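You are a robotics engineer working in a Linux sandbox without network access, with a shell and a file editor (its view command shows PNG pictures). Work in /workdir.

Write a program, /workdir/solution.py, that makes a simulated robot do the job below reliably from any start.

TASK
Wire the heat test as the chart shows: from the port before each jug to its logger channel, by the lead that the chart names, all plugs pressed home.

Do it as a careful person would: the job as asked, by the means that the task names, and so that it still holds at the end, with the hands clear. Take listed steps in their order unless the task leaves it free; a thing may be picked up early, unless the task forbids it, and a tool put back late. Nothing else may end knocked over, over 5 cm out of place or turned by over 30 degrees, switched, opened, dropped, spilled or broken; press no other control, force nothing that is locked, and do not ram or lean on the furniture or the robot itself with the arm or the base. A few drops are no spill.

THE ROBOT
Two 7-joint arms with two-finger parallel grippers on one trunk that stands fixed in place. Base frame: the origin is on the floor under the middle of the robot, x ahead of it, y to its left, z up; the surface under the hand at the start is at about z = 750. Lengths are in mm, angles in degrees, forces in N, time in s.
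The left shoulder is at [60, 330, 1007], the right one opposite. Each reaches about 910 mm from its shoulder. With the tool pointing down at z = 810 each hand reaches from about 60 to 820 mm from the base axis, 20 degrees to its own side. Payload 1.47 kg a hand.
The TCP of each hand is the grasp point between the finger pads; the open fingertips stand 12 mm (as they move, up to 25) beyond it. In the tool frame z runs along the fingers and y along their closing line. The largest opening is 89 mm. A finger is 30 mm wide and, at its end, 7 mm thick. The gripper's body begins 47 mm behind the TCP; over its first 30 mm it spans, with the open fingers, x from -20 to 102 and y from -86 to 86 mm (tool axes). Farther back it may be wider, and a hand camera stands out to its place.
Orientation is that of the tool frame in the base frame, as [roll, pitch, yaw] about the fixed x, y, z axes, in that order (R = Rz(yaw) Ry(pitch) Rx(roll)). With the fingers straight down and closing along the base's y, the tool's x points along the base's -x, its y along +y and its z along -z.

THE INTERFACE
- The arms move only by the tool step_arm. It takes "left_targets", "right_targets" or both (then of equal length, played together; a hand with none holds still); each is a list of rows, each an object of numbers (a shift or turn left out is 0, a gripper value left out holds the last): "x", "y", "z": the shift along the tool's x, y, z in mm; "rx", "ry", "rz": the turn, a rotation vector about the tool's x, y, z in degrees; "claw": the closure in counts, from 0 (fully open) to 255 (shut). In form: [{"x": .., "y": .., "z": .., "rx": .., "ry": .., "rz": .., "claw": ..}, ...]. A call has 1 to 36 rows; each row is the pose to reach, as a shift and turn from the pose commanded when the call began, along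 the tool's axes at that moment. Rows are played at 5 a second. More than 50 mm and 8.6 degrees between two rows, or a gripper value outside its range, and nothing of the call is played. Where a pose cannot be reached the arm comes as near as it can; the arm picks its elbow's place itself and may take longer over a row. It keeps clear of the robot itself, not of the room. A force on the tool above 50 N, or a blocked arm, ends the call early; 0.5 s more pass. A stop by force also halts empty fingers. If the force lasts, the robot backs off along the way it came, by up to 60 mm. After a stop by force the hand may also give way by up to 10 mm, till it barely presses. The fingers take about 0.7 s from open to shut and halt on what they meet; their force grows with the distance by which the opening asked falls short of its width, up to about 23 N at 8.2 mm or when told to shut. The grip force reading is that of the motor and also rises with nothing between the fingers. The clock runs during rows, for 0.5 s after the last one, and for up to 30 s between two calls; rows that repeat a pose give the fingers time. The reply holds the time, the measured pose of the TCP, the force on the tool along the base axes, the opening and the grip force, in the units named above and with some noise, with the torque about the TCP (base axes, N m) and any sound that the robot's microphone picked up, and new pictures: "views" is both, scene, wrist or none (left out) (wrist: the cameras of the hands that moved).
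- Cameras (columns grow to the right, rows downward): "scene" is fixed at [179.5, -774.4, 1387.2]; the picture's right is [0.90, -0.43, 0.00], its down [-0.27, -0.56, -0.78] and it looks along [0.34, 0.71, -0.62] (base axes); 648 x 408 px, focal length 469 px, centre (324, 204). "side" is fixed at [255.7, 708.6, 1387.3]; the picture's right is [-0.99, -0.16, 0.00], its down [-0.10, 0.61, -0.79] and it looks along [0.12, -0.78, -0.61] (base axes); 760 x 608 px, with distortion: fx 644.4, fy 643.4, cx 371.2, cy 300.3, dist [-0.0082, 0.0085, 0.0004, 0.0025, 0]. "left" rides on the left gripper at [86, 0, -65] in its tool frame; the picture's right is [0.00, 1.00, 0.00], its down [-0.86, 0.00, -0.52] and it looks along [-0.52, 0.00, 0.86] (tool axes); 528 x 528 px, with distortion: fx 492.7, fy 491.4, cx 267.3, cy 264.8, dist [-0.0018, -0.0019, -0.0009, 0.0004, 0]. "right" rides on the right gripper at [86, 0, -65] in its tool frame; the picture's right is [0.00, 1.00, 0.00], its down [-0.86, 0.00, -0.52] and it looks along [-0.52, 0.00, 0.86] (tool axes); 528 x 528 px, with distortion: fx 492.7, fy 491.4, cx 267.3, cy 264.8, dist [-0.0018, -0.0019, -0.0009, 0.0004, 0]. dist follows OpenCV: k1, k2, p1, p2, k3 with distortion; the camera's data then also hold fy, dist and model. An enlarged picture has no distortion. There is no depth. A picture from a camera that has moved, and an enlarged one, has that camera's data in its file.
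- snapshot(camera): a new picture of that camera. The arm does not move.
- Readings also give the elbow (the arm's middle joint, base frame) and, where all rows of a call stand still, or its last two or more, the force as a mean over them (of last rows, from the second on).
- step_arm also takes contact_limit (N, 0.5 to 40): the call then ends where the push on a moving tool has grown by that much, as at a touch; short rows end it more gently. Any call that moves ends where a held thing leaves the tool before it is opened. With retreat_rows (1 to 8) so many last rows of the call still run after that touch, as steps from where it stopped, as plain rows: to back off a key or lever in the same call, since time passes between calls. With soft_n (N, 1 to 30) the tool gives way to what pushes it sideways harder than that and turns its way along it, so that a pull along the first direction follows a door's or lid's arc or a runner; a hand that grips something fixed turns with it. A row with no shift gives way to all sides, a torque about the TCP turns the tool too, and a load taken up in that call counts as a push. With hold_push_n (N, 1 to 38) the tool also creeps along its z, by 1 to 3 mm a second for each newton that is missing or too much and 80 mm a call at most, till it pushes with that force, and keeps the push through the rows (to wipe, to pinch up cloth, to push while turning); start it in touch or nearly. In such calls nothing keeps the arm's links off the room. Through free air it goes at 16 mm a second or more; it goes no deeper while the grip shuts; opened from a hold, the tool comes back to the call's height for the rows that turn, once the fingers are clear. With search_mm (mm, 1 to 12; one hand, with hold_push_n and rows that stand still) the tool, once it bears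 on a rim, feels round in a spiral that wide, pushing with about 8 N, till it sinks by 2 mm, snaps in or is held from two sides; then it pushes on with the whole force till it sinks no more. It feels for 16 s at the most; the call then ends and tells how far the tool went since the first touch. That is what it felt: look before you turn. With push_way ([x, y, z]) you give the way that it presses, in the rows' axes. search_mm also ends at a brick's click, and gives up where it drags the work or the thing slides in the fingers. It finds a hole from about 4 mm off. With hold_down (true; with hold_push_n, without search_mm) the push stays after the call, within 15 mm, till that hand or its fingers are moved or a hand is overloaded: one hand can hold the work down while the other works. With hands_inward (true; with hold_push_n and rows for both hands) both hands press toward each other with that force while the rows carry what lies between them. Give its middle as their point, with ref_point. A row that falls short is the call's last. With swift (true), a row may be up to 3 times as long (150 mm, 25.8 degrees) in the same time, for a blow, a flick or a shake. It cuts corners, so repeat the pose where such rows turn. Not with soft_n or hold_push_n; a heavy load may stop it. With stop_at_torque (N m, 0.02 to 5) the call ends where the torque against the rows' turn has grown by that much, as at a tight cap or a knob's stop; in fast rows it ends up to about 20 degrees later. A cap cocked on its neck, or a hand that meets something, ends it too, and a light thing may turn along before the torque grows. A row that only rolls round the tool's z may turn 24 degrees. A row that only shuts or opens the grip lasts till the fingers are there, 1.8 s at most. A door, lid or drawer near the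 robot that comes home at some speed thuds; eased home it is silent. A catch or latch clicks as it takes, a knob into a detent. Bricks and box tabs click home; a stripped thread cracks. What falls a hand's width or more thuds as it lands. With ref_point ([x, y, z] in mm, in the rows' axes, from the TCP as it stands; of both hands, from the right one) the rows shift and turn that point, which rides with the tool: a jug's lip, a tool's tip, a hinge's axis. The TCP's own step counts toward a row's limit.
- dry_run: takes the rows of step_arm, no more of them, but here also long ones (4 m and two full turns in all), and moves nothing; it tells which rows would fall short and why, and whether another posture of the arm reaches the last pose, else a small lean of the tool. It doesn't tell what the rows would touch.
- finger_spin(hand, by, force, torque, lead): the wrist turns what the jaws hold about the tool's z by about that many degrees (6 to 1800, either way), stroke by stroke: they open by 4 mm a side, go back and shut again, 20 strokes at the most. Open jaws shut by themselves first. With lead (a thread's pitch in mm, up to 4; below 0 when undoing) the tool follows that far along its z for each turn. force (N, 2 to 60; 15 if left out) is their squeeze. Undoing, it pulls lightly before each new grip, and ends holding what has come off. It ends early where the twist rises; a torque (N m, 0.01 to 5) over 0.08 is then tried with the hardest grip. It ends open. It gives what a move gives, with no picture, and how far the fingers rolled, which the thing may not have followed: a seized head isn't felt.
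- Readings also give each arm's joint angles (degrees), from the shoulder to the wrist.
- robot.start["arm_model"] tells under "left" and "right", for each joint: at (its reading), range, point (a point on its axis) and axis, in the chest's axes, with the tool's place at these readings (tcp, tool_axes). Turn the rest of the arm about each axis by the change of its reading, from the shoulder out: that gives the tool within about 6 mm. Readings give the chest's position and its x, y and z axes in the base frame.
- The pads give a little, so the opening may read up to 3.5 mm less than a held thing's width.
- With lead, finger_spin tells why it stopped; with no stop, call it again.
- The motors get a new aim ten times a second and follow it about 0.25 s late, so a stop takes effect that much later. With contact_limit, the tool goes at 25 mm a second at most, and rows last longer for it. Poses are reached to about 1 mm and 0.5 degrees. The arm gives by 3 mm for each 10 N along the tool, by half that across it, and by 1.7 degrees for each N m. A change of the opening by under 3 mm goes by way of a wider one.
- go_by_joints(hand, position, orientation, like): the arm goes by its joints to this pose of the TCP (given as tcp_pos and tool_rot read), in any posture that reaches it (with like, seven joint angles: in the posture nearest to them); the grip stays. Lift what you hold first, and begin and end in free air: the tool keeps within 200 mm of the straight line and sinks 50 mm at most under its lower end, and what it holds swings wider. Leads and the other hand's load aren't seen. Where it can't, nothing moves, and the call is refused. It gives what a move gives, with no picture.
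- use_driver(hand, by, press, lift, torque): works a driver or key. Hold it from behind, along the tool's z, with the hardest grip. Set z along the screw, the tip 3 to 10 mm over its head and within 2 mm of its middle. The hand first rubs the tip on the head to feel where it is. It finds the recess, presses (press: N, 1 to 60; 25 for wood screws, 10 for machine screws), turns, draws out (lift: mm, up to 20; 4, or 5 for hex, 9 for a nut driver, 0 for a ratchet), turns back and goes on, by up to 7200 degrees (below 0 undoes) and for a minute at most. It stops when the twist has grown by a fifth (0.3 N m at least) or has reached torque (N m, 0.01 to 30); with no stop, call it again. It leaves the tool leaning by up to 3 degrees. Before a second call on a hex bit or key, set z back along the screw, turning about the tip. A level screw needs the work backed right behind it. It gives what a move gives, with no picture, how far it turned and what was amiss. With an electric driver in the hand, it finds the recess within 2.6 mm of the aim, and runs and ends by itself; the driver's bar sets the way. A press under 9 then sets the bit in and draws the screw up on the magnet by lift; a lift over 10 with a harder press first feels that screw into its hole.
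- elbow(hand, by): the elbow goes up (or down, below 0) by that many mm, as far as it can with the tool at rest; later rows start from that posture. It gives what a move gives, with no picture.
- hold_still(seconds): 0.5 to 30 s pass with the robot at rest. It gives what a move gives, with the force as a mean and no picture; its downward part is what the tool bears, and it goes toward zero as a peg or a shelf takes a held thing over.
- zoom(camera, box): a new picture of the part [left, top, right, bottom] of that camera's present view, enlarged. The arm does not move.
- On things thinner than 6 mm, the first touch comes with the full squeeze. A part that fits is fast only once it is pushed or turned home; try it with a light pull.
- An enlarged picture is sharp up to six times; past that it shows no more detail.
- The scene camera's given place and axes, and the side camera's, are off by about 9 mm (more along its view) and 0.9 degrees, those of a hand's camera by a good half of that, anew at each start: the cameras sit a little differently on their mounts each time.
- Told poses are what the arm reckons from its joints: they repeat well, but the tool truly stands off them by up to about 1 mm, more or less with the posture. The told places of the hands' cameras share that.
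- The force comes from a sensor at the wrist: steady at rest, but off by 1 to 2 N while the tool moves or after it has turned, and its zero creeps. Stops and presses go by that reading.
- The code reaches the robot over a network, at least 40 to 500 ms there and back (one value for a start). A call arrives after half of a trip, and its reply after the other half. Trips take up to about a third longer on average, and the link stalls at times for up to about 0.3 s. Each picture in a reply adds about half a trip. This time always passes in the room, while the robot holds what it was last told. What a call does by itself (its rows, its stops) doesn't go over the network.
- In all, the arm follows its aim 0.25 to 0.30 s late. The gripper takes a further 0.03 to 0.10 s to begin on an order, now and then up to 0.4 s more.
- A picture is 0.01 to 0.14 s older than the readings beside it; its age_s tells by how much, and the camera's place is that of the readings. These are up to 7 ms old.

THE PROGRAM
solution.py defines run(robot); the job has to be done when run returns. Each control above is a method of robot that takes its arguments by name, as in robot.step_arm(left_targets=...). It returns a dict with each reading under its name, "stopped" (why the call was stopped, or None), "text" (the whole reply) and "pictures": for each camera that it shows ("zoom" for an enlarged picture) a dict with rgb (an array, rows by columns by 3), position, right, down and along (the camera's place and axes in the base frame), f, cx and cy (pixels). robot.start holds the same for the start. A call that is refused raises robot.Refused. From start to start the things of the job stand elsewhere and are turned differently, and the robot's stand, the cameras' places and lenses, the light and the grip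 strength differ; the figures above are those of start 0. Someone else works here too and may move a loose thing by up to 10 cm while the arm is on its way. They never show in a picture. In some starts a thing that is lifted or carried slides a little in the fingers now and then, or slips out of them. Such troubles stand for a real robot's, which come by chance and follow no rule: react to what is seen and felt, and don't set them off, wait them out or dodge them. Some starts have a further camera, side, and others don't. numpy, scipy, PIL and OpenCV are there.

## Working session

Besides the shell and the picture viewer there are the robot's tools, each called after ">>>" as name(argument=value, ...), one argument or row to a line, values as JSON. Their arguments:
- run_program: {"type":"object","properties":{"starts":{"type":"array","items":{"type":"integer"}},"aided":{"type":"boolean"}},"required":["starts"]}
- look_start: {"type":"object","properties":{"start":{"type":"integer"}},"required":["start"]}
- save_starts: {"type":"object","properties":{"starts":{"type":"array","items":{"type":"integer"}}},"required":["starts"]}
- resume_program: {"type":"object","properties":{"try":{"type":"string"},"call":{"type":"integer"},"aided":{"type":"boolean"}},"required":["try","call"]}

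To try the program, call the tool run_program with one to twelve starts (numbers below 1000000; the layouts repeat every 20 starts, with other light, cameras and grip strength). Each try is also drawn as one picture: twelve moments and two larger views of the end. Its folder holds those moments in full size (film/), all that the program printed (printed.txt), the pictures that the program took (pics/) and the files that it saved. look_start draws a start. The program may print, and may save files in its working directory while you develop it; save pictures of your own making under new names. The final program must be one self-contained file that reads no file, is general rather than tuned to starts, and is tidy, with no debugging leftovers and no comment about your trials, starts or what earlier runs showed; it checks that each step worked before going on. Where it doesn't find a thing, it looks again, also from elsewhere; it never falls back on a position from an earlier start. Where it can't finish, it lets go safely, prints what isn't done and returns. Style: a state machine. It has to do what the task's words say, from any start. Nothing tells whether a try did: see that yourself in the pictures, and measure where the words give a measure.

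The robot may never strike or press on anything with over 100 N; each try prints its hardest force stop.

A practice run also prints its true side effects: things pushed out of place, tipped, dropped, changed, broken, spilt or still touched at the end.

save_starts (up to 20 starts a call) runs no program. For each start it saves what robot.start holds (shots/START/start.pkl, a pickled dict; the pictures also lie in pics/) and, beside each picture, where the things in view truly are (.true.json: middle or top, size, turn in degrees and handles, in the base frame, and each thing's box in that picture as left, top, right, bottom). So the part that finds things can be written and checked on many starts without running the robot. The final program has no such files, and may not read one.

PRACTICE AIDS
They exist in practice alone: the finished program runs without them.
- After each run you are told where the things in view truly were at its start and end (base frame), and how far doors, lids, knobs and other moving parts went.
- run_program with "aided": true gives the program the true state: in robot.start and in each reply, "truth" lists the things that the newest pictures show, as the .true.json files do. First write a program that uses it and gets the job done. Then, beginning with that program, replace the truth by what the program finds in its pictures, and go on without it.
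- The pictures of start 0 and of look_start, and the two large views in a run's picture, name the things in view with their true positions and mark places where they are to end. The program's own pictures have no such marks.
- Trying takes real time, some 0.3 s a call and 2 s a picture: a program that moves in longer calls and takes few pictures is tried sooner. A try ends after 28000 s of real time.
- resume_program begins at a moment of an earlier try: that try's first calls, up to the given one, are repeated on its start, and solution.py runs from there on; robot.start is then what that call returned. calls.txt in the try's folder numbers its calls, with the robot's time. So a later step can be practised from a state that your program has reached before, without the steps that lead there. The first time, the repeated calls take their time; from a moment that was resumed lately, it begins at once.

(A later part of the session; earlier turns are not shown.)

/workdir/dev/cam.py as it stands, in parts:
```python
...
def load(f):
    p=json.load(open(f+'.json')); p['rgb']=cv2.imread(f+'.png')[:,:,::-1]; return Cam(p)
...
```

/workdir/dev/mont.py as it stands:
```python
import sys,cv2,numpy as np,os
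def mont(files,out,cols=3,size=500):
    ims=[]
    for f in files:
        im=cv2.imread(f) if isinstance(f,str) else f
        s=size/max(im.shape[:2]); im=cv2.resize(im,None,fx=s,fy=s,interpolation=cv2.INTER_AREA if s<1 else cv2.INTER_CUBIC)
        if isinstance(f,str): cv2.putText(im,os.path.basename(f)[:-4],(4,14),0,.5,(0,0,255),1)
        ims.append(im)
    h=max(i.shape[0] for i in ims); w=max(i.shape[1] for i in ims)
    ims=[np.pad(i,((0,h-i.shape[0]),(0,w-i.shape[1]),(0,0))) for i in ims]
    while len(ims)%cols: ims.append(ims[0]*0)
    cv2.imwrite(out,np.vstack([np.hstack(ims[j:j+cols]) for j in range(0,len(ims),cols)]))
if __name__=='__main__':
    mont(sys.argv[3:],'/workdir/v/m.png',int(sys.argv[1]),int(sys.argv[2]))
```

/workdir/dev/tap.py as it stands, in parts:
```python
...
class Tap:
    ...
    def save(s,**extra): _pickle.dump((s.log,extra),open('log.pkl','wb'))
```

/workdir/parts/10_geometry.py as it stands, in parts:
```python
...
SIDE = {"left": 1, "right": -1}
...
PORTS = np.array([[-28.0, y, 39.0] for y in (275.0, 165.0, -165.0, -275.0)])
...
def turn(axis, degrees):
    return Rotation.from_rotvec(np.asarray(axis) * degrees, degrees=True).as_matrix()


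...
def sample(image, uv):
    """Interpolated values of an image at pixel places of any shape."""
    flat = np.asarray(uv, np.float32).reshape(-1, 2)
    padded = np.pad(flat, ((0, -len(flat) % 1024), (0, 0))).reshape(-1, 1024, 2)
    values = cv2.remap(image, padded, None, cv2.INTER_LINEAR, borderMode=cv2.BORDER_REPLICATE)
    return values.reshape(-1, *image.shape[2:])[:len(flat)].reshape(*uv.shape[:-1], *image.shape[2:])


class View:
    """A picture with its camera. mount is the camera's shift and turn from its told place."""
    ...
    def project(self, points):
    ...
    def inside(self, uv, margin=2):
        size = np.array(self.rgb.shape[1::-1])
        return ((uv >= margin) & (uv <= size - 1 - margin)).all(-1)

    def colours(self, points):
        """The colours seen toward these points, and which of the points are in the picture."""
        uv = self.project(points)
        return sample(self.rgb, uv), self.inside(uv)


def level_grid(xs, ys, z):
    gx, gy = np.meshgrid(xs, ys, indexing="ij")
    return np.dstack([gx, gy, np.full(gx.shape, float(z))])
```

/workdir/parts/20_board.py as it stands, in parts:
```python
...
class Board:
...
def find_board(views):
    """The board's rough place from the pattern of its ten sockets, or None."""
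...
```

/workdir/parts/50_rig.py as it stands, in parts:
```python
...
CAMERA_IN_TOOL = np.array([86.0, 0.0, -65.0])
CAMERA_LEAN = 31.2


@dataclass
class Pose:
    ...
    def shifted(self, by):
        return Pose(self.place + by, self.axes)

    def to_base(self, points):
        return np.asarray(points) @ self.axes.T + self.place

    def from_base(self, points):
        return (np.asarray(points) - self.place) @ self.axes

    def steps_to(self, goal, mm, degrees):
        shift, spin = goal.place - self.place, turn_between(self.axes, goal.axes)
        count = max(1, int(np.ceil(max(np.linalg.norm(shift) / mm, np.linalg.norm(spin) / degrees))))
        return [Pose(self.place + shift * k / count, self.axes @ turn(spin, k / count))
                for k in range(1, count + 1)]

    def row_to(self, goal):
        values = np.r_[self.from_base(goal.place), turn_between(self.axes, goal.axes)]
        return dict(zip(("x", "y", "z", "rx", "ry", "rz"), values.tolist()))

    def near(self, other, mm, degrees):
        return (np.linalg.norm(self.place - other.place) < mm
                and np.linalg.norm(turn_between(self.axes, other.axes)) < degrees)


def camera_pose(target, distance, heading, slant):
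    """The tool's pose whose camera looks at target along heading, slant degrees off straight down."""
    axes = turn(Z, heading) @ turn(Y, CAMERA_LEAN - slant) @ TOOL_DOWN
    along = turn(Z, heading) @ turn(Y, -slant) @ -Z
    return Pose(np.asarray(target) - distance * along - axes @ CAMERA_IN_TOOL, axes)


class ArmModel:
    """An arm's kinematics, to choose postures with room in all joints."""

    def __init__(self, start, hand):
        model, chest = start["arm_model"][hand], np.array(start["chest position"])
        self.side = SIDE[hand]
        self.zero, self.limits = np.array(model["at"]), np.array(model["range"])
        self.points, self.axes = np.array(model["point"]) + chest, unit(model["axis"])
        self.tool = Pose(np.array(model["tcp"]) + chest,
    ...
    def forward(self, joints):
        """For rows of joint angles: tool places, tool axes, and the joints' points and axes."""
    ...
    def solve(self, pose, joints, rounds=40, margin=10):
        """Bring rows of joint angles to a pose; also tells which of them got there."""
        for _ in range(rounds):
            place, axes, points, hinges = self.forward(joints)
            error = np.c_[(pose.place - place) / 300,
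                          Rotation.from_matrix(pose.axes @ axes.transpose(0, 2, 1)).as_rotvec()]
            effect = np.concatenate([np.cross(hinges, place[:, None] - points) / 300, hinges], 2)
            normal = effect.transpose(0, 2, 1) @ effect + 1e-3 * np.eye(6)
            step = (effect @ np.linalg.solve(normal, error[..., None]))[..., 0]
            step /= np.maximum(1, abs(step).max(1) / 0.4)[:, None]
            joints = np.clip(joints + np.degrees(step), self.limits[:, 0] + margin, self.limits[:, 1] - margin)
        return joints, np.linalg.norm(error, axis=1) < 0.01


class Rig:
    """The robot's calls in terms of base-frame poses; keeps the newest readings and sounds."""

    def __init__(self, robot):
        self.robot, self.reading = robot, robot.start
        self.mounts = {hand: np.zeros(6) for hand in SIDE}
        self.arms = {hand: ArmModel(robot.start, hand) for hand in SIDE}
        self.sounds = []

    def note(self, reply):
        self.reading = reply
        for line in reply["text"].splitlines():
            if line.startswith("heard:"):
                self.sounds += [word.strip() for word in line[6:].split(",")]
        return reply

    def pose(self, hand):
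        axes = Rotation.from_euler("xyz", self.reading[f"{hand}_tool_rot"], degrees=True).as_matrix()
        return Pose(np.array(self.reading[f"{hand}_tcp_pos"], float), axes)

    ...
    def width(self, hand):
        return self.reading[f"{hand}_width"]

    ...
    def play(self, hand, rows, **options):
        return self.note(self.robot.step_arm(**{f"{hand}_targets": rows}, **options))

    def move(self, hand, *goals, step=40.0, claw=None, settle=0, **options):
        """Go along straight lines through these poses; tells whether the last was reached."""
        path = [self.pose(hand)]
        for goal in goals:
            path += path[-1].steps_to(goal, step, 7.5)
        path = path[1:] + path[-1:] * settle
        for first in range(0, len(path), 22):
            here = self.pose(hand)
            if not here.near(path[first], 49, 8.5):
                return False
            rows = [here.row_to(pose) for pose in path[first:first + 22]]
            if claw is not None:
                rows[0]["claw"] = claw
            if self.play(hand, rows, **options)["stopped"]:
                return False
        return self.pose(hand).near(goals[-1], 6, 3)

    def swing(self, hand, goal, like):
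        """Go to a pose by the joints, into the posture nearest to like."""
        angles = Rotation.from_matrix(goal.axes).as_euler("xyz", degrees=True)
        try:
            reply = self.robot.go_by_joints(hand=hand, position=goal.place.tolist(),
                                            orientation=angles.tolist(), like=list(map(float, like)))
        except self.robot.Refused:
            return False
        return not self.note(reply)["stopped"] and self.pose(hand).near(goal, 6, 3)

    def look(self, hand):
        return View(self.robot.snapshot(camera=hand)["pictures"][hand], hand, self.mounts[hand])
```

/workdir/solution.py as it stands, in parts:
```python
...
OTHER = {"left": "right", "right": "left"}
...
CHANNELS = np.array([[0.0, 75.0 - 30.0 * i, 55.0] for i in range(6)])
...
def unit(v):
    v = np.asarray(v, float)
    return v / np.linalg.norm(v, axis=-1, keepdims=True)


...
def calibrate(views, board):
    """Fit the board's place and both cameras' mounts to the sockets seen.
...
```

View /workdir/v/m.png

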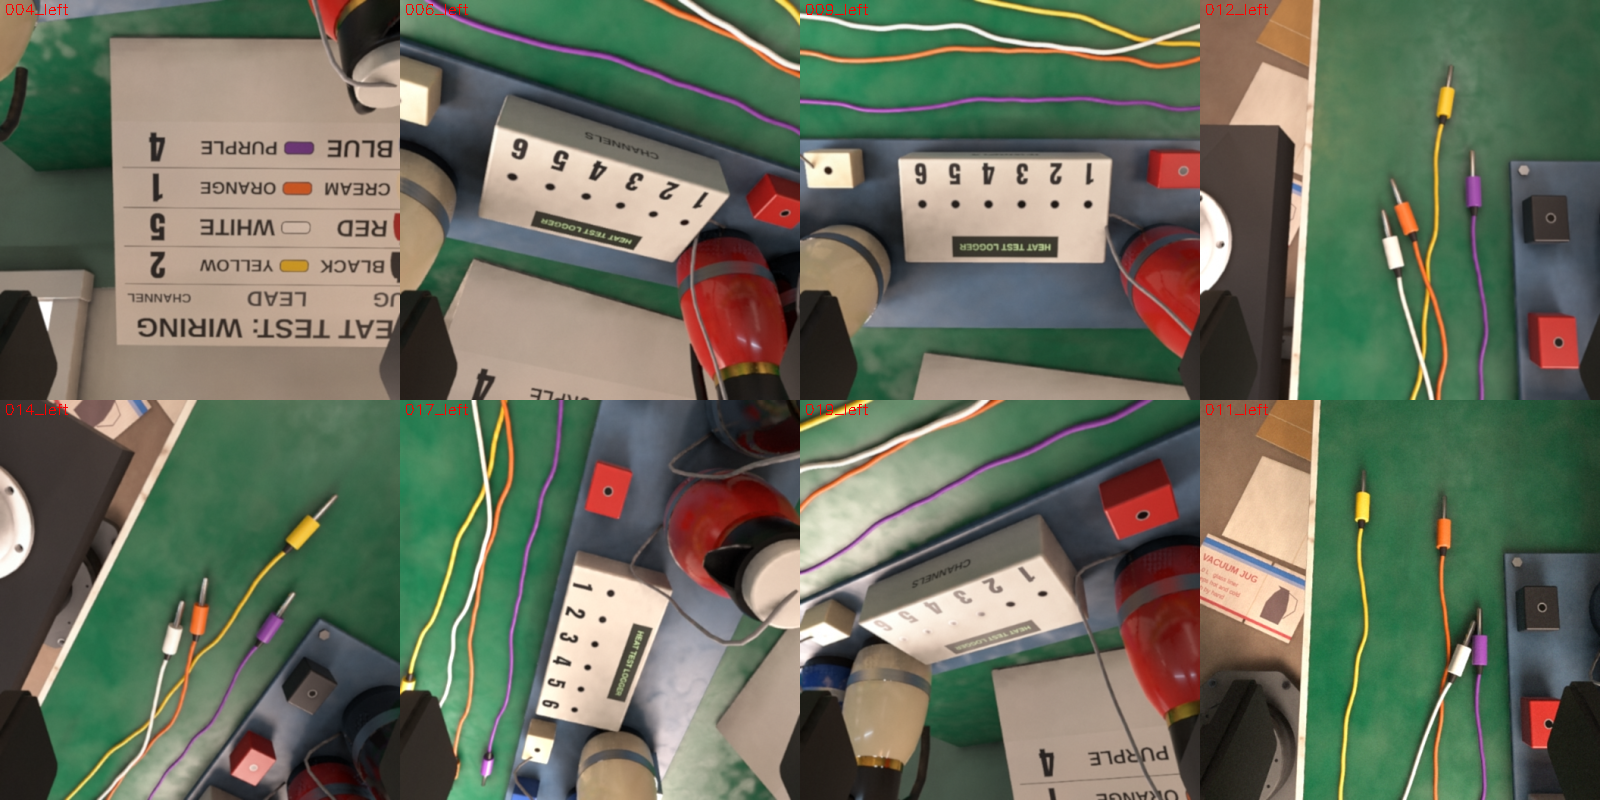

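```bash
cd /workdir; cat > parts/30_plugs.py <<'EOF'
# ---------------------------------------------------------------- colours and plugs

# Hue and its tolerance; white has no hue.
LEAD_HUES = {"yellow": (49, 13), "orange": (21, 11), "purple": (285, 28), "white": None}
BODY_RADIUS, BODY_LENGTH, PIN_RADIUS, PIN_LENGTH, SLEEVE_LENGTH = 7.5, 30.0, 3.0, 30.0, 10.0


@dataclass
class Plug:
    colour: str
    shoulder: np.ndarray  # where the pin leaves the body
    way: np.ndarray       # toward the pin's tip
    score: float = 0.0

    def at(self, along):
        return self.shoulder + np.multiply.outer(along, self.way)


def ramp(value, low, high):
    return np.clip((value - low) / (high - low), 0, 1)


def likeness(rgb, colour):
    """How much each pixel looks like a lead of this colour, 0 to 1."""
    hsv = cv2.cvtColor(np.asarray(rgb, np.float32).reshape(-1, 1, 3), cv2.COLOR_RGB2HSV)
    hue, saturation, value = np.moveaxis(hsv.reshape(rgb.shape), -1, 0)
    if LEAD_HUES[colour] is None:
        return ramp(saturation, 0.36, 0.22) * ramp(value, 70, 150)
    middle, tolerance = LEAD_HUES[colour]
    off = abs((hue - middle + 180) % 360 - 180) / tolerance
    return ramp(off, 1.3, 0.8) * ramp(saturation, 0.28, 0.48) * ramp(value, 20, 60)


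def outline_frames(view, shoulders, ways):
    """Per plug pose: its axis, the way across it in the picture, and the way toward the camera."""
    across = np.cross(ways, view.place - shoulders)
    across /= np.linalg.norm(across, axis=1, keepdims=True) + 1e-9
    return np.stack([ways, across, np.cross(across, ways)], 1)


def side_edges(alongs, radius):
    return [(a, side * radius, 0, 0, side, 0) for a in alongs for side in (-1, 1)]


def end_edge(along, angles):
    return [(along, BODY_RADIUS * np.sin(a), BODY_RADIUS * np.cos(a), 1, 0, 0) for a in np.radians(angles)]


# Parts of a plug's outline, each with its weight: points and normals in the outline frame.
OUTLINE = [(1.0, side_edges(np.linspace(-27, -3, 7), BODY_RADIUS)),
           (0.6, side_edges(np.linspace(4, 26, 7), PIN_RADIUS)),
           (0.4, end_edge(0, (-50, -30, -10, 10, 30, 50))),
           (0.4, end_edge(-BODY_LENGTH, (-50, -30, -10, 10, 30, 50))),
           (0.3, [(PIN_LENGTH, 0, 0, 1, 0, 0), (29.2, 2.2, 0, 0.7, 0.7, 0), (29.2, -2.2, 0, 0.7, -0.7, 0)])]
OUTLINE_POINTS = np.vstack([points for _, points in OUTLINE])
OUTLINE_WEIGHTS = np.concatenate([np.full(len(points), weight / len(points)) for weight, points in OUTLINE])
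BODY_POINTS = np.array([(a, b, 5.0) for a in (-26, -19, -11, -4) for b in (-4.0, 0.0, 4.0)])
SLEEVE_POINTS = np.array([(-34.5, 0, 3.5), (-36.5, 0, 3.0)])


def surface_match(view, colour, shoulders, ways):
    """Per plug pose, 0 to 1: has the body the lead's colour, with the dark sleeve behind it?"""
    frames = outline_frames(view, shoulders, ways)
    body, seen = view.colours(shoulders[:, None] + BODY_POINTS @ frames)
    sleeve, _ = view.colours(shoulders[:, None] + SLEEVE_POINTS @ frames)
    darkness = ramp(sleeve.max(2).mean(1) / (body.max(2).mean(1) + 1), 0.85, 0.45)
    return (likeness(body, colour) * seen).mean(1) * (0.3 + 0.7 * darkness)


def outline_match(view, shoulders, ways, slack):
    """Per plug pose, 0 to 1: does the picture change across its outline, within slack mm?"""
    frames = outline_frames(view, shoulders, ways)
    slack = max(slack, 0.8 * np.linalg.norm(shoulders[0] - view.place) / view.focal[0])
    points, normals = OUTLINE_POINTS[:, :3], OUTLINE_POINTS[:, 3:]
    inner, _ = view.colours(shoulders[:, None] + (points - slack * normals) @ frames)
    outer, seen = view.colours(shoulders[:, None] + (points + slack * normals) @ frames)
    change = np.linalg.norm(np.sqrt(outer) - np.sqrt(inner), axis=2) * seen
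    return change / (change + 2.0) @ OUTLINE_WEIGHTS / OUTLINE_WEIGHTS.sum()


def fit_plug(views, plug, shifts, turns, pivot=-15.0, stiffness=0.004):
    """The plug's pose that matches the views best.

    The rows of shifts (mm) and turns (rotation vectors, about the axis point at pivot) are the
    ways in which it may differ from the pose given, each as long as the difference to expect.
    """
    shifts, turns = np.reshape(shifts, (-1, 3)), np.reshape(turns, (-1, 3))
    random = np.random.default_rng(0)
    count = len(shifts) + len(turns)
    best = np.zeros((1, count))
    for spread, slack in zip(np.geomspace(1.0, 0.02, 9), np.geomspace(2.0, 0.3, 9)):
        tries = np.vstack([best, random.choice(best, 500) + spread * random.normal(size=(500, count))])
        ways = turn(tries[:, len(shifts):] @ turns, 1) @ plug.way
        shoulders = plug.at(pivot) + tries[:, :len(shifts)] @ shifts - pivot * ways
        scores = np.mean([0.35 * surface_match(view, plug.colour, shoulders, ways)
                          + outline_match(view, shoulders, ways, slack) for view in views], 0)
        order = np.argsort(stiffness * (tries ** 2).sum(1) - scores)[:20]
        best = tries[order]
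    return Plug(plug.colour, shoulders[order[0]], ways[order[0]], scores[order[0]])


def find_plugs(views, colour, low, high, height):
    """Plugs of this colour lying about level between the corners low and high, the best first."""
    spots = level_grid(np.arange(low[0], high[0], 2.0), np.arange(low[1], high[1], 2.0), height)
    headings = turn(np.arange(0, 360, 10.0)[:, None] * Z, 1) @ X
    guesses = []
    for view in views:
        plan, seen = view.colours(spots)
        middles = spots[cv2.blur(likeness(plan, colour) * seen, (5, 5)) > 0.55]
        sleeves, _ = view.colours(middles[:, None] - 20.5 * headings + 3 * Z)
        rows, columns = np.nonzero(sleeves.max(2) < 0.65 * view.colours(middles)[0].max(1)[:, None])
        if len(rows) == 0:
            continue
        ways = headings[columns]
        shoulders = middles[rows] + ways * BODY_LENGTH / 2
        surface = surface_match(view, colour, shoulders, ways)
        keep = np.argsort(-surface)[:6000]
        scores = surface[keep] * outline_match(view, shoulders[keep], ways[keep], 2.0)
        guesses += [Plug(colour, shoulders[k], ways[k], s) for k, s in zip(keep, scores) if s > 0.35]
    found = []
    for guess in distinct(guesses, 12)[:5]:
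        showing = [view for view in views if view.shows(guess.at([-38, 0, 15]))]
        if showing:
            found.append(fit_plug(showing, guess, np.diag([2.5, 2.5, 1.0]), [6 * Z, 2 * np.cross(Z, guess.way)]))
    return distinct(found, 12)


def distinct(plugs, apart):
    kept = []
    for plug in sorted(plugs, key=lambda p: -p.score):
        if all(np.linalg.norm(plug.at(-15) - other.at(-15)) > apart for other in kept):
            kept.append(plug)
    return kept


EOF
python3 - <<'EOF'
p='/workdir/parts/10_geometry.py'
s=open(p).read()
s=s.replace('''    def colours(self, points):''','''    def shows(self, points):
        """Whether all these points are in the picture and clear of the corners that open fingers hide."""
        uv = self.project(points)
        across, down = ((uv - self.centre) / self.focal).T
        return bool((self.inside(uv) & ((abs(across) < 0.34) | (down < 0.2))).all())

    def colours(self, points):''')
s=s.replace("((0, -len(flat) % 1024), (0, 0))","((0, 1024 - len(flat) % 1024), (0, 0))")
open(p,'w').write(s)
EOF
cat > dev/lib.py <<'EOF'
import glob,pickle,time,sys,json
exec(''.join(open(f).read() for f in sorted(glob.glob('/workdir/parts/*.py'))))
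sys.path.insert(0,'/workdir/dev')
from mont import mont
np.set_printoptions(precision=1,suppress=True,linewidth=170)
def loadrun(d):
    log,extra=pickle.load(open(d+'/log.pkl','rb'))
    for e in log:
        for k,p in e['pictures'].items():
            p['rgb']=cv2.imdecode(p['rgb'],1)
            h=k if k in SIDE else e['hand']
            e['view']=View(p,h,extra['mounts'].get(h,np.zeros(6)))
    return log,extra
def draw(view,plugs,im=None,scale=1):
    if im is None: im=cv2.resize(view.rgb[:,:,::-1].astype(np.uint8),None,fx=scale,fy=scale,interpolation=cv2.INTER_CUBIC)
    for p in plugs:
        uv=view.project(p.shoulder+OUTLINE_POINTS[:,:3]@outline_frames(view,p.shoulder[None],p.way[None])[0])
        for u in (uv+.5)*scale-.5: cv2.circle(im,(int(u[0]*16),int(u[1]*16)),16,(255,255,0),-1,cv2.LINE_AA,4)
    return im
EOF
cat > /tmp/a.py <<'EOF'
exec(open('/workdir/dev/lib.py').read())
for d in sorted(glob.glob('runs/005*')):
    log,ex=loadrun(d); b=Board(*ex['board'])
    for h in SIDE:
        E=[e for e in log if e['tag']=='plugs' and e['hand']==h]; V=[e['view'] for e in E]
        for col in LEAD_HUES:
            t=time.time();P=find_plugs(V,col,b.origin+[-300,-550,0],b.origin+[-40,550,0],757.5)
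            T=[np.array(x['centre']) for e in E for x in e['truth'] if x['name']==col+' plug']
            print(d[-7:],h,col,' | '.join('%.2f %s'%(p.score,min((p.at(-5)-x for x in T),key=np.linalg.norm)) for p in P),round(time.time()-t,1))
EOF
python3 /tmp/a.py
```

```text
_start1 left yellow 0.98 [ -0.2 -20.1   1.2] 0.4
_start1 left orange 0.93 [ -0.4 -20.3   0.8] 0.5
_start1 left purple 0.91 [0.4 0.3 0.3] 0.2
_start1 left white 1.04 [ 0.4 -0.1  0.9] | 0.51 [-166.1  -60.1    0.1] 0.9
_start1 right yellow 0.80 [0.6 0.3 0.3] | 0.59 [ 4.1 19.5 -0.4] 0.4
_start1 right orange 0.87 [0.9 0.1 1.3] 0.4
_start1 right purple 0.91 [ 1.7 -0.7  0.9] 0.1
_start1 right white 0.97 [ 1.5 -1.2  0.8] | 0.57 [145.8 124.1   0.4] | 0.57 [142.1  17.2   0. ] | 0.48 [-79.9 118.    0.1] 0.8
start17 left yellow 0.96 [-0.3 -0.1  0.7] 0.3
start17 left orange 0.88 [ 1.4 -0.6  0.7] | 0.65 [-153.2   68.6    1.3] | 0.61 [-149.3   61.5    0.2] | 0.61 [-149.3   80.4    0.6] 0.5
start17 left purple 0.86 [-0.1 -0.4  0.3] 0.2
start17 left white 1.01 [ 0.5 -0.4  0.4] | 0.70 [ -89.9 -121.5    0.2] | 0.58 [-90.8 104.6  -0.2] | 0.56 [-90.9  45.   -0.8] 1.0
start17 right yellow 0.72 [-0.5 20.3  0.1] 0.2
start17 right orange 0.91 [-0.9  0.4  0.8] 0.4
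start17 right purple 0.89 [-0.4  0.6  0.1] 0.2
start17 right white 0.94 [-0.2  0.8  0.1] | 0.63 [-84.2 179.2   0.4] | 0.58 [139.8  28.4   0.5] | 0.53 [-85.  148.9   0.5] | 0.47 [-85.3  41.   -0. ] 0.8
_start7 left yellow 0.92 [ 2.3 -0.1 -0.1] 0.2
_start7 left orange 0.95 [ 0.7 -0.2 -1.6] 0.3
_start7 left purple 0.86 [ 1.8 -0.8 -0.5] 0.1
_start7 left white 1.04 [ 0.9 -0.5 -1.3] | 0.66 [ 126.4 -103.2    0.4] | 0.58 [-91.1 -39.4  -0.1] | 0.57 [-91.   25.1   0.2] 0.7
_start7 right yellow 0.77 [ 3.1 21.5  1. ] 0.1
_start7 right orange 0.96 [0.9 2.1 0.2] 0.2
_start7 right purple 1.04 [ 1.4  1.7 -0.3] 0.3
_start7 right white 1.06 [0.3 2.  0.4] | 0.59 [134.2   8.5   0.2] | 0.54 [-98.1  92.4  -0.2] | 0.52 [-97.2  63.8   0.2] | 0.48 [-97.7 -15.3   0.5] 0.7
```

```bash
cd /workdir; python3 - <<'EOF'
p='/workdir/parts/30_plugs.py'
s=open(p).read()
a=s.index('SLEEVE_POINTS ='); b=s.index('def outline_match')
s=s[:a]+'''SLEEVE_POINTS = np.array([(-34.5, 0, 3.5), (-36.5, 0, 3.0)])
CABLE_POINTS = np.array([(-45.0, b, 1.5) for b in (-3.0, -1.5, 0.0, 1.5, 3.0)])


def surface_match(view, colour, shoulders, ways, tail=True):
    """Per plug pose, 0 to 1: has the body the lead's colour, with dark sleeve and cable as its tail?"""
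    frames = outline_frames(view, shoulders, ways)
    body, seen = view.colours(shoulders[:, None] + BODY_POINTS @ frames)
    match = (likeness(body, colour) * seen).mean(1)
    if not tail:
        return match
    sleeve, _ = view.colours(shoulders[:, None] + SLEEVE_POINTS @ frames)
    cable, _ = view.colours(shoulders[:, None] + CABLE_POINTS @ frames)
    darkness = ramp(sleeve.max(2).mean(1) / (body.max(2).mean(1) + 1), 0.85, 0.45)
    return match * (0.3 + 0.7 * darkness) * (0.4 + 0.6 * ramp(likeness(cable, colour).max(1), 0, 0.6))


'''+s[b:]
s=s.replace("pivot=-15.0, stiffness=0.004):","pivot=-15.0, stiffness=0.004, tail=True):")
s=s.replace("0.35 * surface_match(view, plug.colour, shoulders, ways)","0.5 * surface_match(view, plug.colour, shoulders, ways, tail)")
s=s.replace("if s > 0.35]","if s > 0.25]").replace("distinct(guesses, 12)[:5]","distinct(guesses, 0.0)[:6]").replace("distinct(found, 12)","distinct(found, -15.0)")
s=s.replace('''def distinct(plugs, apart):
''','''def distinct(plugs, along):
    """The best of each bunch of plugs whose axis points at along lie together."""
''').replace("plug.at(-15) - other.at(-15)) > apart","plug.at(along) - other.at(along)) > 12")
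open(p,'w').write(s)
EOF
python3 /tmp/a.py | awk '{print}' | cut -c1-90
cat > /tmp/b.py <<'EOF'
exec(open('/workdir/dev/lib.py').read())
bad=[];ts=[];fs=[]
for i in range(20):
    s=pickle.load(open(f'shots/{i}/start.pkl','rb'))
    V=[View(s['pictures'][h],h,np.zeros(6)) for h in SIDE]
    b=find_board(V)
    for v in V:
        tr=json.load(open(f'shots/{i}/pics/000_{v.hand}.true.json'))['things']
        for col in LEAD_HUES:
            P=find_plugs([v],col,b.origin+[-300,-550,0],b.origin+[-40,550,0],757.5)
            T=[np.array(x['centre']) for x in tr if x['name']==col+' plug']
            for x in T:
                if v.shows(x+np.array([[0,45,0],[0,-45,0],[-12,0,0]])):
                    m=[p for p in P if np.linalg.norm(p.at(-5)-x)<16 and p.way[1]*(x[1]-b.origin[1])>0]
                    ts.append(m[0].score if m else 0)
                    if ts[-1]<.9: print('low',i,v.hand,col,ts[-1])
            for p in P:
                if not any(np.linalg.norm(p.at(-5)-x)<25 for x in T):
                    fs.append(p.score)
                    if p.score>.78: print('false',i,v.hand,col,round(p.score,2),b.from_base(p.shoulder))
print(np.sort(ts)[::5]*100,len(fs))
EOF
python3 /tmp/b.py
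```

```text
_start1 left yellow 1.11 [ 0.6 -0.6  1.1] 0.6
_start1 left orange 1.06 [ 1.1 -0.7  0.4] | 0.38 [-173.1 -129.7    0.3] 0.8
_start1 left purple 1.04 [0.4 0.2 0.4] 0.3
_start1 left white 1.17 [0.5 0.1 1. ] | 0.77 [  28.3 -128.5    0.8] | 0.76 [  29.2 -161.8 
_start1 right yellow 0.88 [0.5 0.3 0.2] | 0.71 [ 4.7 13.2 -0.2] | 0.68 [ 1.  62.1 -1.4] | 
_start1 right orange 0.99 [0.8 0.1 1.5] 0.5
_start1 right purple 1.06 [ 1.6 -0.6  1.1] 0.3
_start1 right white 1.12 [ 1.5 -1.2  0.8] | 0.68 [141.6  22.1  -0.2] | 0.58 [-79.8 126.6  
start17 left yellow 1.11 [-0.3 -0.1  0.8] 0.4
start17 left orange 1.03 [ 1.4 -0.6  0.7] | 0.78 [-153.7   69.9   -0.1] 0.7
start17 left purple 0.99 [-0.1 -0.4  0.2] 0.4
start17 left white 1.15 [-0.  -0.4  0.4] | 0.85 [ -89.9 -121.5    0.4] | 0.67 [-90.8 104.6
start17 right yellow 0.85 [-0.6  0.1  0.8] 0.1
start17 right orange 1.04 [-0.9  0.5  0.8] | 0.49 [-4.3 35.8  0.3] 0.6
start17 right purple 1.03 [-0.4  0.6  0.2] 0.1
start17 right white 1.09 [-0.2  0.8  0.1] | 0.64 [138.3  29.1   0.4] | 0.63 [-84.8 148.2  
_start7 left yellow 1.07 [ 2.3 -0.1 -0.1] | 0.56 [ -7.5 -61.1  -0.9] 0.6
_start7 left orange 1.10 [ 0.7 -0.2 -1.6] | 0.64 [ 20.9 -56.5  -0.2] 0.6
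_start7 left purple 1.00 [ 1.9 -0.8 -0.5] 0.1
_start7 left white 1.19 [ 0.6 -0.1 -0.4] | 0.72 [ 131.8 -119.3    0.8] | 0.69 [-91.  -39.4
_start7 right yellow 0.95 [0.7 2.  0.8] 0.2
_start7 right orange 1.07 [0.9 2.  0.1] 0.3
_start7 right purple 1.19 [ 1.4  1.6 -0.5] 0.3
_start7 right white 1.21 [0.3 2.  0.4] | 0.76 [121.8  17.    1.1] | 0.63 [-97.8  91.3   0.
false 1 right white 0.86 [ -29.6 -305.     7.5]
false 2 right white 0.88 [ -25.4 -176.1    7.8]
false 2 right white 0.85 [-35.3 -75.6   6.2]
false 2 right white 0.79 [ -36.  -164.5    6.6]
false 2 right white 0.79 [ -70.9 -320.8    7.2]
false 4 right white 0.9 [ -49.  -295.9    8.2]
false 4 right white 0.81 [ -31.1 -311.5    7.2]
false 6 right white 0.82 [ -39.2 -293.7    7.2]
false 7 right white 0.83 [ -47.7 -290.7    7.9]
false 8 right white 0.82 [ -45.2 -287.9    7.9]
false 10 right white 0.85 [ -27.2 -310.4    7.2]
false 10 right white 0.83 [-141.4 -298.3    7.8]
false 13 left white 0.89 [ -47.8 -109.8    7.3]
false 13 left white 0.8 [ -41.8 -126.6    7.9]
low 13 right orange 0.8200557692078266
false 13 right white 0.83 [ -34.6 -297.8    6.8]
low 14 right yellow 0.8035159689198516
low 14 right orange 0.8823839862826008
low 14 right purple 0.7556160740041858
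false 14 right white 0.87 [ -84.  -309.6    7.4]
false 14 right white 0.83 [ -83.4 -326.5    8. ]
false 18 right white 0.84 [ -27.1 -300.5    6.8]
false 18 right white 0.79 [ -33.2 -310.     7.5]
false 19 right white 0.82 [ -37. -298.    8.]
[ 75.6  98.1 102.8 106.3 108.7 111.4 113.  113.9 114.8 116.2 116.9 118.8 120.3 123.6] 81
```

```bash
cd /workdir; cat > /tmp/c.py <<'EOF'
exec(open('/workdir/dev/lib.py').read())
S={c:[] for c in LEAD_HUES}
for i in range(20):
    s=pickle.load(open(f'shots/{i}/start.pkl','rb'))
    V=[View(s['pictures'][h],h,np.zeros(6)) for h in SIDE]
    for v in V:
        tr=json.load(open(f'shots/{i}/pics/000_{v.hand}.true.json'))['things']
        for col in LEAD_HUES:
            for x in [np.array(x['centre']) for x in tr if x['name']==col+' plug']:
                if v.shows(x+np.array([[0,45,0],[0,-45,0],[-12,0,0]])):
                    p=find_plugs([v],col,x-40,x+40,757.5)[0]
                    c=v.colours(p.shoulder+BODY_POINTS@outline_frames(v,p.shoulder[None],p.way[None])[0])[0]
                    S[col].append(np.median(cv2.cvtColor(c[None],cv2.COLOR_RGB2HSV)[0],0)*[1,100,1])
for c in S: print(c,len(S[c]),np.percentile(S[c],[0,10,50,90,100],axis=0).T.round())
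EOF
python3 /tmp/c.py; python3 dev/mont.py 4 380 shots/{14,2,10,4}/pics/000_right.png
```

```text
Traceback (most recent call last):
  File "/tmp/c.py", line 11, in <module>
    p=find_plugs([v],col,x-40,x+40,757.5)[0]
      ~~~~~~~~~~~~~~~~~~~~~~~~~~~~~~~~~~~^^^
IndexError: list index out of range
```

View /workdir/v/m.png

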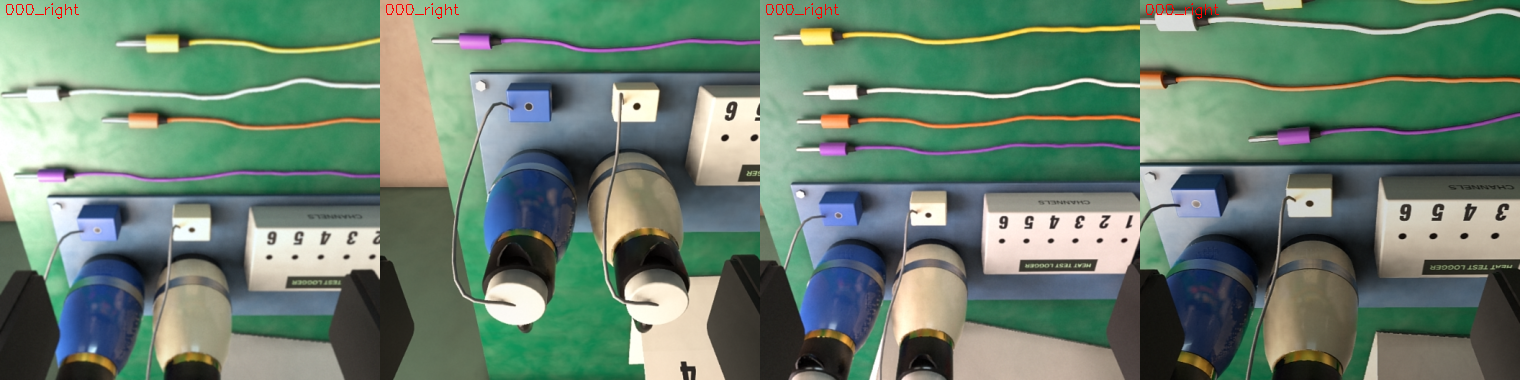

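```bash
cd /workdir; sed -i 's/p=find_plugs(\[v\],col,x-40,x+40,757.5)\[0\]/p=(find_plugs([v],col,x-40,x+40,757.5) or print("miss",i,v.hand,col) or [Plug(col,x+[0,5*np.sign(x[1]),0],Y*np.sign(x[1]))])[0]/' /tmp/c.py; python3 /tmp/c.py
```

```text
miss 13 right orange
yellow 7 [[ 45.  45.  46.  61.  65.]
 [ 35.  42.  67.  84.  89.]
 [206. 216. 250. 255. 255.]]
orange 19 [[ 20.  21.  24.  26. 150.]
 [ 42.  53.  70.  76.  81.]
 [195. 215. 251. 255. 255.]]
purple 29 [[269. 282. 290. 297. 305.]
 [ 45.  49.  52.  54.  56.]
 [126. 146. 187. 225. 254.]]
white 14 [[ 25.  31.  51. 176. 212.]
 [  0.   0.   2.   8.   9.]
 [237. 247. 255. 255. 255.]]
```

```bash
cd /workdir; python3 - <<'EOF'
p='/workdir/parts/30_plugs.py'
s=open(p).read()
s=s.replace('"yellow": (49, 13), "orange": (21, 11), "purple": (285, 28)','"yellow": (53, 16), "orange": (22, 11), "purple": (287, 30)')
s=s.replace("ramp(saturation, 0.36, 0.22) * ramp(value, 70, 150)","ramp(saturation, 0.32, 0.17) * ramp(value, 60, 190)").replace("ramp(saturation, 0.28, 0.48)","ramp(saturation, 0.2, 0.4)")
s=s.replace("0.85, 0.45)","0.9, 0.5)").replace("< 0.65 * view","< 0.82 * view").replace("if s > 0.25]","if s > 0.18]")
a=s.index('def side_edges'); b=s.index('BODY_POINTS =')
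s=s[:a]+'''def side_edge(first, last, offset):
    return [(along, offset, 0, 0, 1, 0) for along in np.linspace(first, last, 6)]


def end_edge(along):
    return [(along, BODY_RADIUS * np.sin(a), BODY_RADIUS * np.cos(a), 1, 0, 0) for a in np.linspace(-0.9, 0.9, 6)]


def tip_edge():
    return [(PIN_LENGTH + PIN_RADIUS * (np.cos(a) - 1), PIN_RADIUS * np.sin(a), 0, np.cos(a), np.sin(a), 0)
            for a in np.linspace(-0.7, 0.7, 6)]


# The parts of a plug's outline, as points and normals in the outline frame, and their weights.
OUTLINE_POINTS = np.vstack([side_edge(-27, -3, BODY_RADIUS), side_edge(-27, -3, -BODY_RADIUS),
                            side_edge(4, 26, PIN_RADIUS), side_edge(4, 26, -PIN_RADIUS),
                            end_edge(0), end_edge(-BODY_LENGTH), tip_edge()])
OUTLINE_WEIGHTS = np.array([0.18, 0.18, 0.11, 0.11, 0.16, 0.16, 0.1])
'''+s[b:]
s=s.replace("    return change / (change + 2.0) @ OUTLINE_WEIGHTS / OUTLINE_WEIGHTS.sum()","""    parts = (change / (change + 2.0)).reshape(len(ways), len(OUTLINE_WEIGHTS), -1).mean(2)
    return np.exp(np.log(parts + 0.1) @ OUTLINE_WEIGHTS) - 0.1""")
open(p,'w').write(s)
EOF
python3 /tmp/b.py
cat > /tmp/c.py <<'EOF'
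exec(open('/workdir/dev/lib.py').read())
log,ex=loadrun('runs/005_start7'); b=Board(*ex['board'])
def box(im,v,x0,x1,y0,y1,z0,z1):
    P=np.array(list(itertools.product((x0,x1),(y0,y1),(z0,z1))))
    for i,j in itertools.combinations(range(8),2):
        if (P[i]!=P[j]).sum()==1:
            uv=v.project(b.to_base(np.linspace(P[i],P[j],20))); cv2.polylines(im,[np.int32(uv)],False,(255,255,0),1)
ims=[]
V=[e['view'] for e in log]
for v in (V[5],V[4],V[1]):
    im=draw(v,[])
    box(im,v,-55,135,-320,320,0,9); box(im,v,-44,48,-92,92,9,55)
    for y in PORTS[:,1]:
        box(im,v,-44,-12,y-21,y+21,9,39)
        for r,z in ((48,9),(50,70),(27,190)):
            a=np.linspace(0,6.28,30); cv2.polylines(im,[np.int32(v.project(b.to_base(np.c_[70+r*np.cos(a),y+r*np.sin(a),a*0+z])))],False,(0,255,255),1)
    ims.append(im)
mont(ims,'v/m.png',3,528)
EOF
python3 /tmp/c.py
```

```text
false 2 right white 0.81 [ -41.9 -313.4    6.7]
false 2 right white 0.78 [-43.3 -60.3   7.3]
false 4 right white 0.85 [ -48.2 -296.5    7.8]
false 6 right white 0.78 [ -39.7 -292.8    7.5]
false 13 left white 0.81 [ -46.9 -112.1    7.2]
false 13 left white 0.78 [ -31.  -100.6    7.8]
low 13 right orange 0.8160052744463219
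low 14 right orange 0.8851177352978784
low 14 right purple 0.8206800923026133
false 14 right white 0.85 [ -83.9 -309.9    7.6]
false 14 right white 0.79 [ -63.7 -320.4    8.3]
false 18 left white 1.07 [-187.   297.5    6.8]
false 18 right white 0.82 [ -34.1 -295.1    7.2]
[ 81.6  98.3 104.5 107.8 109.9 111.5 113.4 113.7 115.1 115.8 117.7 118.8 119.7 122.4] 94
```

View /workdir/v/m.png

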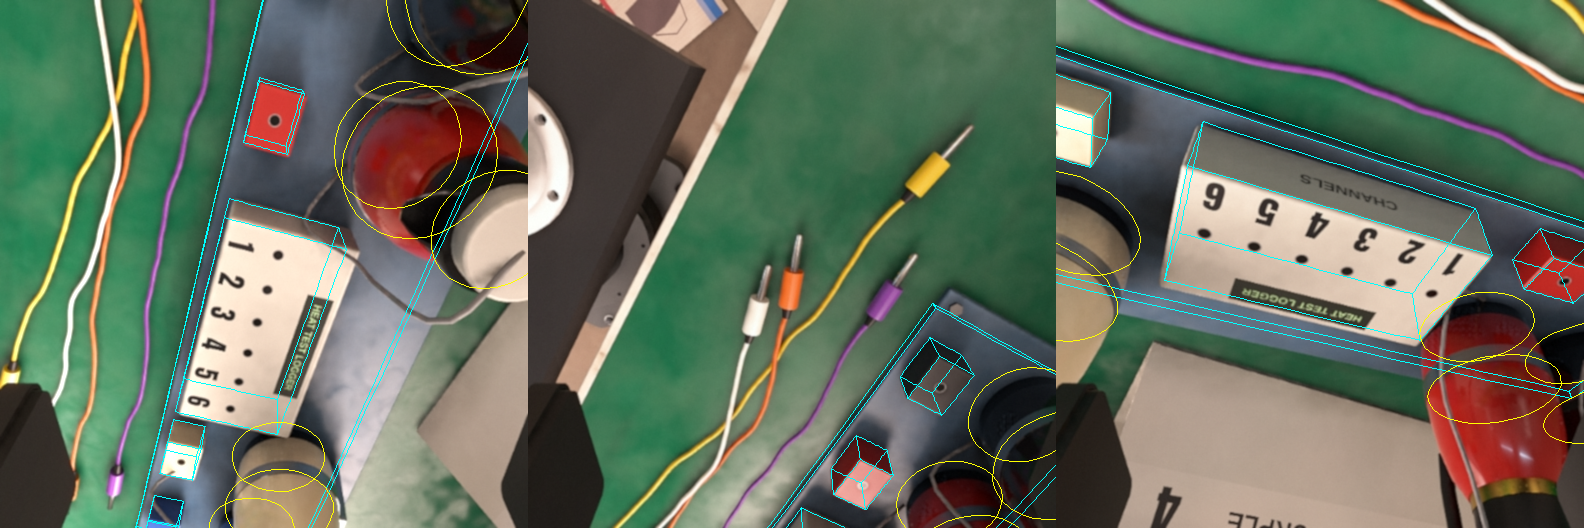

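```bash
cd /workdir; python3 - <<'EOF'
p='/workdir/parts/30_plugs.py'
s=open(p).read()
s=s.replace("guess.at([-38, 0, 15])","guess.at([-46, -10, 30])")
open(p,'w').write(s)
p='/workdir/parts/50_rig.py'
s=open(p).read()
s=s.replace('''CAMERA_LEAN = 31.2
''','''CAMERA_LEAN = 31.2
EASY_POSTURE = np.array([-40.0, -40.0, 70.0, 125.0, 20.0, 60.0, 110.0])
''')
s=s.replace('''np.linalg.norm(error, axis=1) < 0.01

''','''np.linalg.norm(error, axis=1) < 0.01

    def posture(self, pose):
        """The easiest joint angles for a pose, elbow up and on its own side, or None."""
        seeds = EASY_POSTURE + np.random.default_rng(0).normal(0, 35, (60, 7))
        joints, reached = self.solve(pose, seeds)
        elbows = self.forward(joints)[2][:, 3]
        joints = joints[reached & (elbows[:, 2] > 1050) & (elbows[:, 1] * self.side > 50)]
        if len(joints) == 0:
            return None
        room = np.minimum(joints - self.limits[:, 0], self.limits[:, 1] - joints)
        strain = ((joints - EASY_POSTURE) ** 2 + 10 * np.maximum(40 - room, 0) ** 2).sum(1)
        return joints[strain.argmin()]

''')
a=s.index('    def swing'); b=s.index('    def look')
s=s[:a]+'''    def can_move(self, hand, *goals):
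        path = [self.pose(hand)]
        for goal in goals:
            path += path[-1].steps_to(goal, 100, 15)
        try:
            reply = self.robot.dry_run(**{f"{hand}_targets": [path[0].row_to(pose) for pose in path[1:]]})
        except self.robot.Refused:
            return False
        return "every row is in reach" in reply["text"]

    def swing(self, hand, goal):
        """Go to a pose by the joints, into its easiest posture."""
        posture = self.arms[hand].posture(goal)
        if posture is None:
            return False
        angles = Rotation.from_matrix(goal.axes).as_euler("xyz", degrees=True)
        try:
            reply = self.robot.go_by_joints(hand=hand, position=goal.place.tolist(),
                                            orientation=angles.tolist(), like=posture.tolist())
        except self.robot.Refused:
            return False
        return not self.note(reply)["stopped"] and self.pose(hand).near(goal, 6, 3)

    def travel(self, hand, *goals, **options):
        """Go through poses in free air: in straight lines if the joints allow, else by the joints."""
        if self.can_move(hand, *goals):
            return self.move(hand, *goals, **options)
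        if len(goals) > 1:
            return all(self.travel(hand, goal, **options) for goal in goals)
        return self.swing(hand, goals[0]) and self.move(hand, goals[0], **options)

    def grip(self, hand, opening):
        return self.play(hand, [{"claw": closure(opening)}])

'''+s[b:]
s=s.replace("claw=None, settle","opening=None, settle").replace('''            if claw is not None:
                rows[0]["claw"] = claw''','''            if opening is not None:
                rows[0]["claw"] = closure(opening)''')
s=s.replace('''class ArmModel:''','''def closure(opening):
    """The gripper's counts for an opening."""
    return int(round(np.interp(opening, [0, 16.1, 32.9, 54.1, 88.8], [255, 210, 160, 100, 0])))


class ArmModel:''')
open(p,'w').write(s)
EOF
cat > dev/e5.py <<'EOF'
def grip_axes(way,back,lean=45.0):
    c,s=np.cos(np.radians(lean)),np.sin(np.radians(lean))
    z,x=s*way-c*back,c*way+s*back
    return np.c_[x,np.cross(z,x),z]
def pick_pose(plug,depth=7.5):
    way=unit(plug.way*[1,1,0]); axes=grip_axes(way,Z)
    return Pose(plug.at(-25.)-depth*Z-axes@[-15,0,25],axes)
def upright(held,shoulder,heading):
    back=turn(Z,heading)@-X
    n=unit(np.cross(Y,held.way))
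    axes=np.c_[-Z,back,np.cross(-Z,back)]@np.c_[held.way,n,np.cross(held.way,n)].T
    return Pose(shoulder-axes@held.shoulder,axes)
def run(robot):
  tap=Tap(robot); rig=Rig(tap); ex={}
  np.set_printoptions(precision=1,suppress=True,linewidth=170)
  try: job(robot,tap,rig,ex)
  finally: tap.save(**ex)
def job(robot,tap,rig,ex):
    views=[View(robot.start['pictures'][h],h,np.zeros(6)) for h in SIDE]
    board=find_board(views)
    mid=board.to_base([0,0,55])
    park={h:camera_pose([330,470*sg,750],420,-80*sg,10) for h,sg in SIDE.items()}
    rig.swing('right',park['right'])
    for h,sg in SIDE.items():
        tap.tag='chart'
        rig.swing(h,camera_pose(board.to_base([350,0,170]),720,-16*sg,68)); rig.look(h)
        tap.tag='cal'
        for a in ((mid+[0,40*sg,0],330,-30*sg,58),(mid,330,-40*sg,12),(mid+[0,60*sg,0],380,-85*sg,25)):
            rig.travel(h,camera_pose(*a),settle=2); views.append(rig.look(h))
        rig.travel(h,park[h])
    board,rig.mounts,counts=calibrate(views,board)
    ex.update(board=(board.origin,board.yaw),mounts=rig.mounts)
    def true(p):
        T=[(p.at(-5)-t['centre'],t['tilt']) for t in tap.truth or [] if t['name']==p.colour+' plug']
        return min(T,key=lambda t:np.linalg.norm(t[0])) if T else None
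    def inhand(h,held):
        tap.tag='held'; v=rig.look(h); T=rig.pose(h)
        p=Plug(held.colour,T.to_base(held.shoulder),T.axes@held.way); y=T.axes[:,1]; n=np.cross(y,p.way)
        p=fit_plug([v],p,[3*p.way,1.5*y,.7*n],[3*y,1*n],pivot=-25.,tail=False)
        new=Plug(held.colour,T.from_base(p.shoulder),p.way@T.axes,p.score)
        print('   held',new.at(-25.),round(np.degrees(np.arctan2(new.way[2],new.way[0])),1),round(p.score,2),true(p),rig.width(h),file=tap.f)
        return new
    for col,port,ch in (('purple',3,4),('orange',2,1),('white',1,5),('yellow',0,2)):
        first='left' if port<2 else 'right'
        for h,sock,isport in ((first,PORTS[port],True),(OTHER[first],CHANNELS[ch-1],False)):
            sg=SIDE[h]; tap.tag='plugs'; print('==',col,h,file=tap.f)
            rig.travel(h,camera_pose(board.to_base([-160,260*sg,0]),400,-90*sg,0),settle=1,opening=89); v=rig.look(h)
            P=[p for p in find_plugs([v],col,board.origin+[-300,-550,0],board.origin+[-55,550,0],757.5) if p.way[1]*sg>0]
            plug=P[0]; print('   found',plug.shoulder,round(plug.score,2),true(plug),file=tap.f)
            for up in (75,20):
                assert rig.travel(h,pick_pose(plug).shifted(up*Z),settle=1,opening=45 if up>50 else 24); tap.tag='near'; v=rig.look(h)
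                plug=fit_plug([v],plug,np.diag([2.5,2.5,.4]),[3*Z],tail=up>50); print('   near',round(plug.score,2),true(plug),file=tap.f)
            rig.move(h,pick_pose(plug).shifted(9*Z),pick_pose(plug).shifted(-3*Z),step=2,contact_limit=3)
            rig.grip(h,0); T=rig.pose(h)
            held=Plug(col,T.from_base(plug.shoulder)*[1,0,1],unit(plug.way@T.axes*[1,0,1]))
            print('   expect',held.at(-25.),file=tap.f)
            rig.move(h,T.shifted(50*Z-15*plug.way),step=20); held=inhand(h,held)
            hd=board.yaw-sg*(35 if isport else 25)
            at=lambda d: upright(held,board.to_base(sock+d)+PIN_LENGTH*Z,hd)
            W=[at([-75,10*sg,50])] if isport else [at([-120,50*sg,70]),at([-100,-50*sg,70])]
            assert rig.travel(h,*W,at([0,0,40]),at([0,0,8]),step=25,settle=1)
            held=inhand(h,held)
            rig.sounds=[]
            rig.move(h,at([0,0,3]),step=3)
            ok=rig.move(h,at([0,0,-7]),step=2,contact_limit=6)
            dn=(rig.pose(h).axes.T@-Z).tolist()
            if not ok: rig.play(h,[{}]*5,hold_push_n=12,search_mm=5,push_way=dn)
            rig.play(h,[{}]*14,hold_push_n=20,push_way=dn)
            gap=rig.pose(h).to_base(held.shoulder)-board.to_base(sock)
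            print(col,h,ok,gap,rig.sounds)
            tap.tag='in'; rig.look(h)
            rig.grip(h,22); T=rig.pose(h)
            rig.move(h,T.shifted(-45*T.axes[:,2]),T.shifted(-45*T.axes[:,2]+110*Z),step=20)
            rig.travel(h,park[h])
        tap.tag='top'
        rig.travel(h,camera_pose(board.to_base([-80,0,0]),500,-25*sg,20),opening=89); rig.look(h)
        rig.travel(h,park[h])
EOF
cat parts/*.py dev/tap.py dev/e5.py > solution.py
```

```text
(no output)
```

>>> run_program(
  starts=[0],
  aided=true,
)

```text
start 0: the program crashed; ended at 191 s after 108 calls; force stops 0; side effects: ht orange lead b is still touched; picture: runs/006_start0/film.png
truly, at the start (base frame, mm): yellow lead middle [246.0, -57.0, 753.0]; yellow plug middle [233.0, 228.0, 757.0], turned 3.0 degrees; yellow plug middle [254.0, -342.0, 757.0], turned -178.0 degrees; white lead middle [291.0, -81.0, 753.0]; white plug middle [286.0, 204.0, 757.0], turned 1.0 degrees; white plug middle [292.0, -366.0, 757.0], turned -180.0 degrees; orange lead middle [332.0, -62.0, 753.0]; orange plug middle [330.0, 223.0, 757.0], turned 1.0 degrees; orange plug middle [330.0, -347.0, 757.0], turned 179.0 degrees; purple lead middle [375.0, 1.0, 753.0]; purple plug middle [371.0, 286.0, 757.0], turned 1.0 degrees; purple plug middle [374.0, -284.0, 757.0], turned 180.0 degrees
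truly, at the end (base frame, mm): yellow lead middle [246.0, -57.0, 753.0]; yellow plug middle [233.0, 228.0, 757.0], turned 3.0 degrees; yellow plug middle [254.0, -342.0, 757.0], turned -178.0 degrees; white lead middle [291.0, -81.0, 753.0]; white plug middle [286.0, 204.0, 757.0], turned 1.0 degrees; white plug middle [292.0, -366.0, 757.0], turned -180.0 degrees; orange lead middle [334.0, -59.0, 762.0]; orange plug middle [331.0, 223.0, 758.0], turned 2.0 degrees; orange plug middle [330.0, -332.0, 807.0], turned 179.0 degrees; purple lead middle [516.0, -176.0, 882.0]; purple plug middle [467.0, -85.0, 809.0], turned 6.0 degrees; purple plug middle [439.0, -345.0, 793.0], turned -153.0 degrees; brass guide bush middle [540.0, 610.0, 763.0], turned -90.0 degrees; brass guide bush middle [600.0, 610.0, 763.0], turned -90.0 degrees; grey spacer middle [520.0, 740.0, 772.0], turned -90.0 degrees
purple right True [ 0.7 -0.2 -0.1] ['snap']
purple left False [ 1.  -1.7 -1.7] ['snap']
Traceback (most recent call last):
  File "solution.py", line 574, in run
    try: job(robot,tap,rig,ex)
         ~~~^^^^^^^^^^^^^^^^^^
  File "solution.py", line 619, in job
    assert rig.travel(h,*W,at([0,0,40]),at([0,0,8]),step=25,settle=1)
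           ~~~~~~~~~~^^^^^^^^^^^^^^^^^^^^^^^^^^^^^^^^^^^^^^^^^^^^^^^^
AssertionError
```

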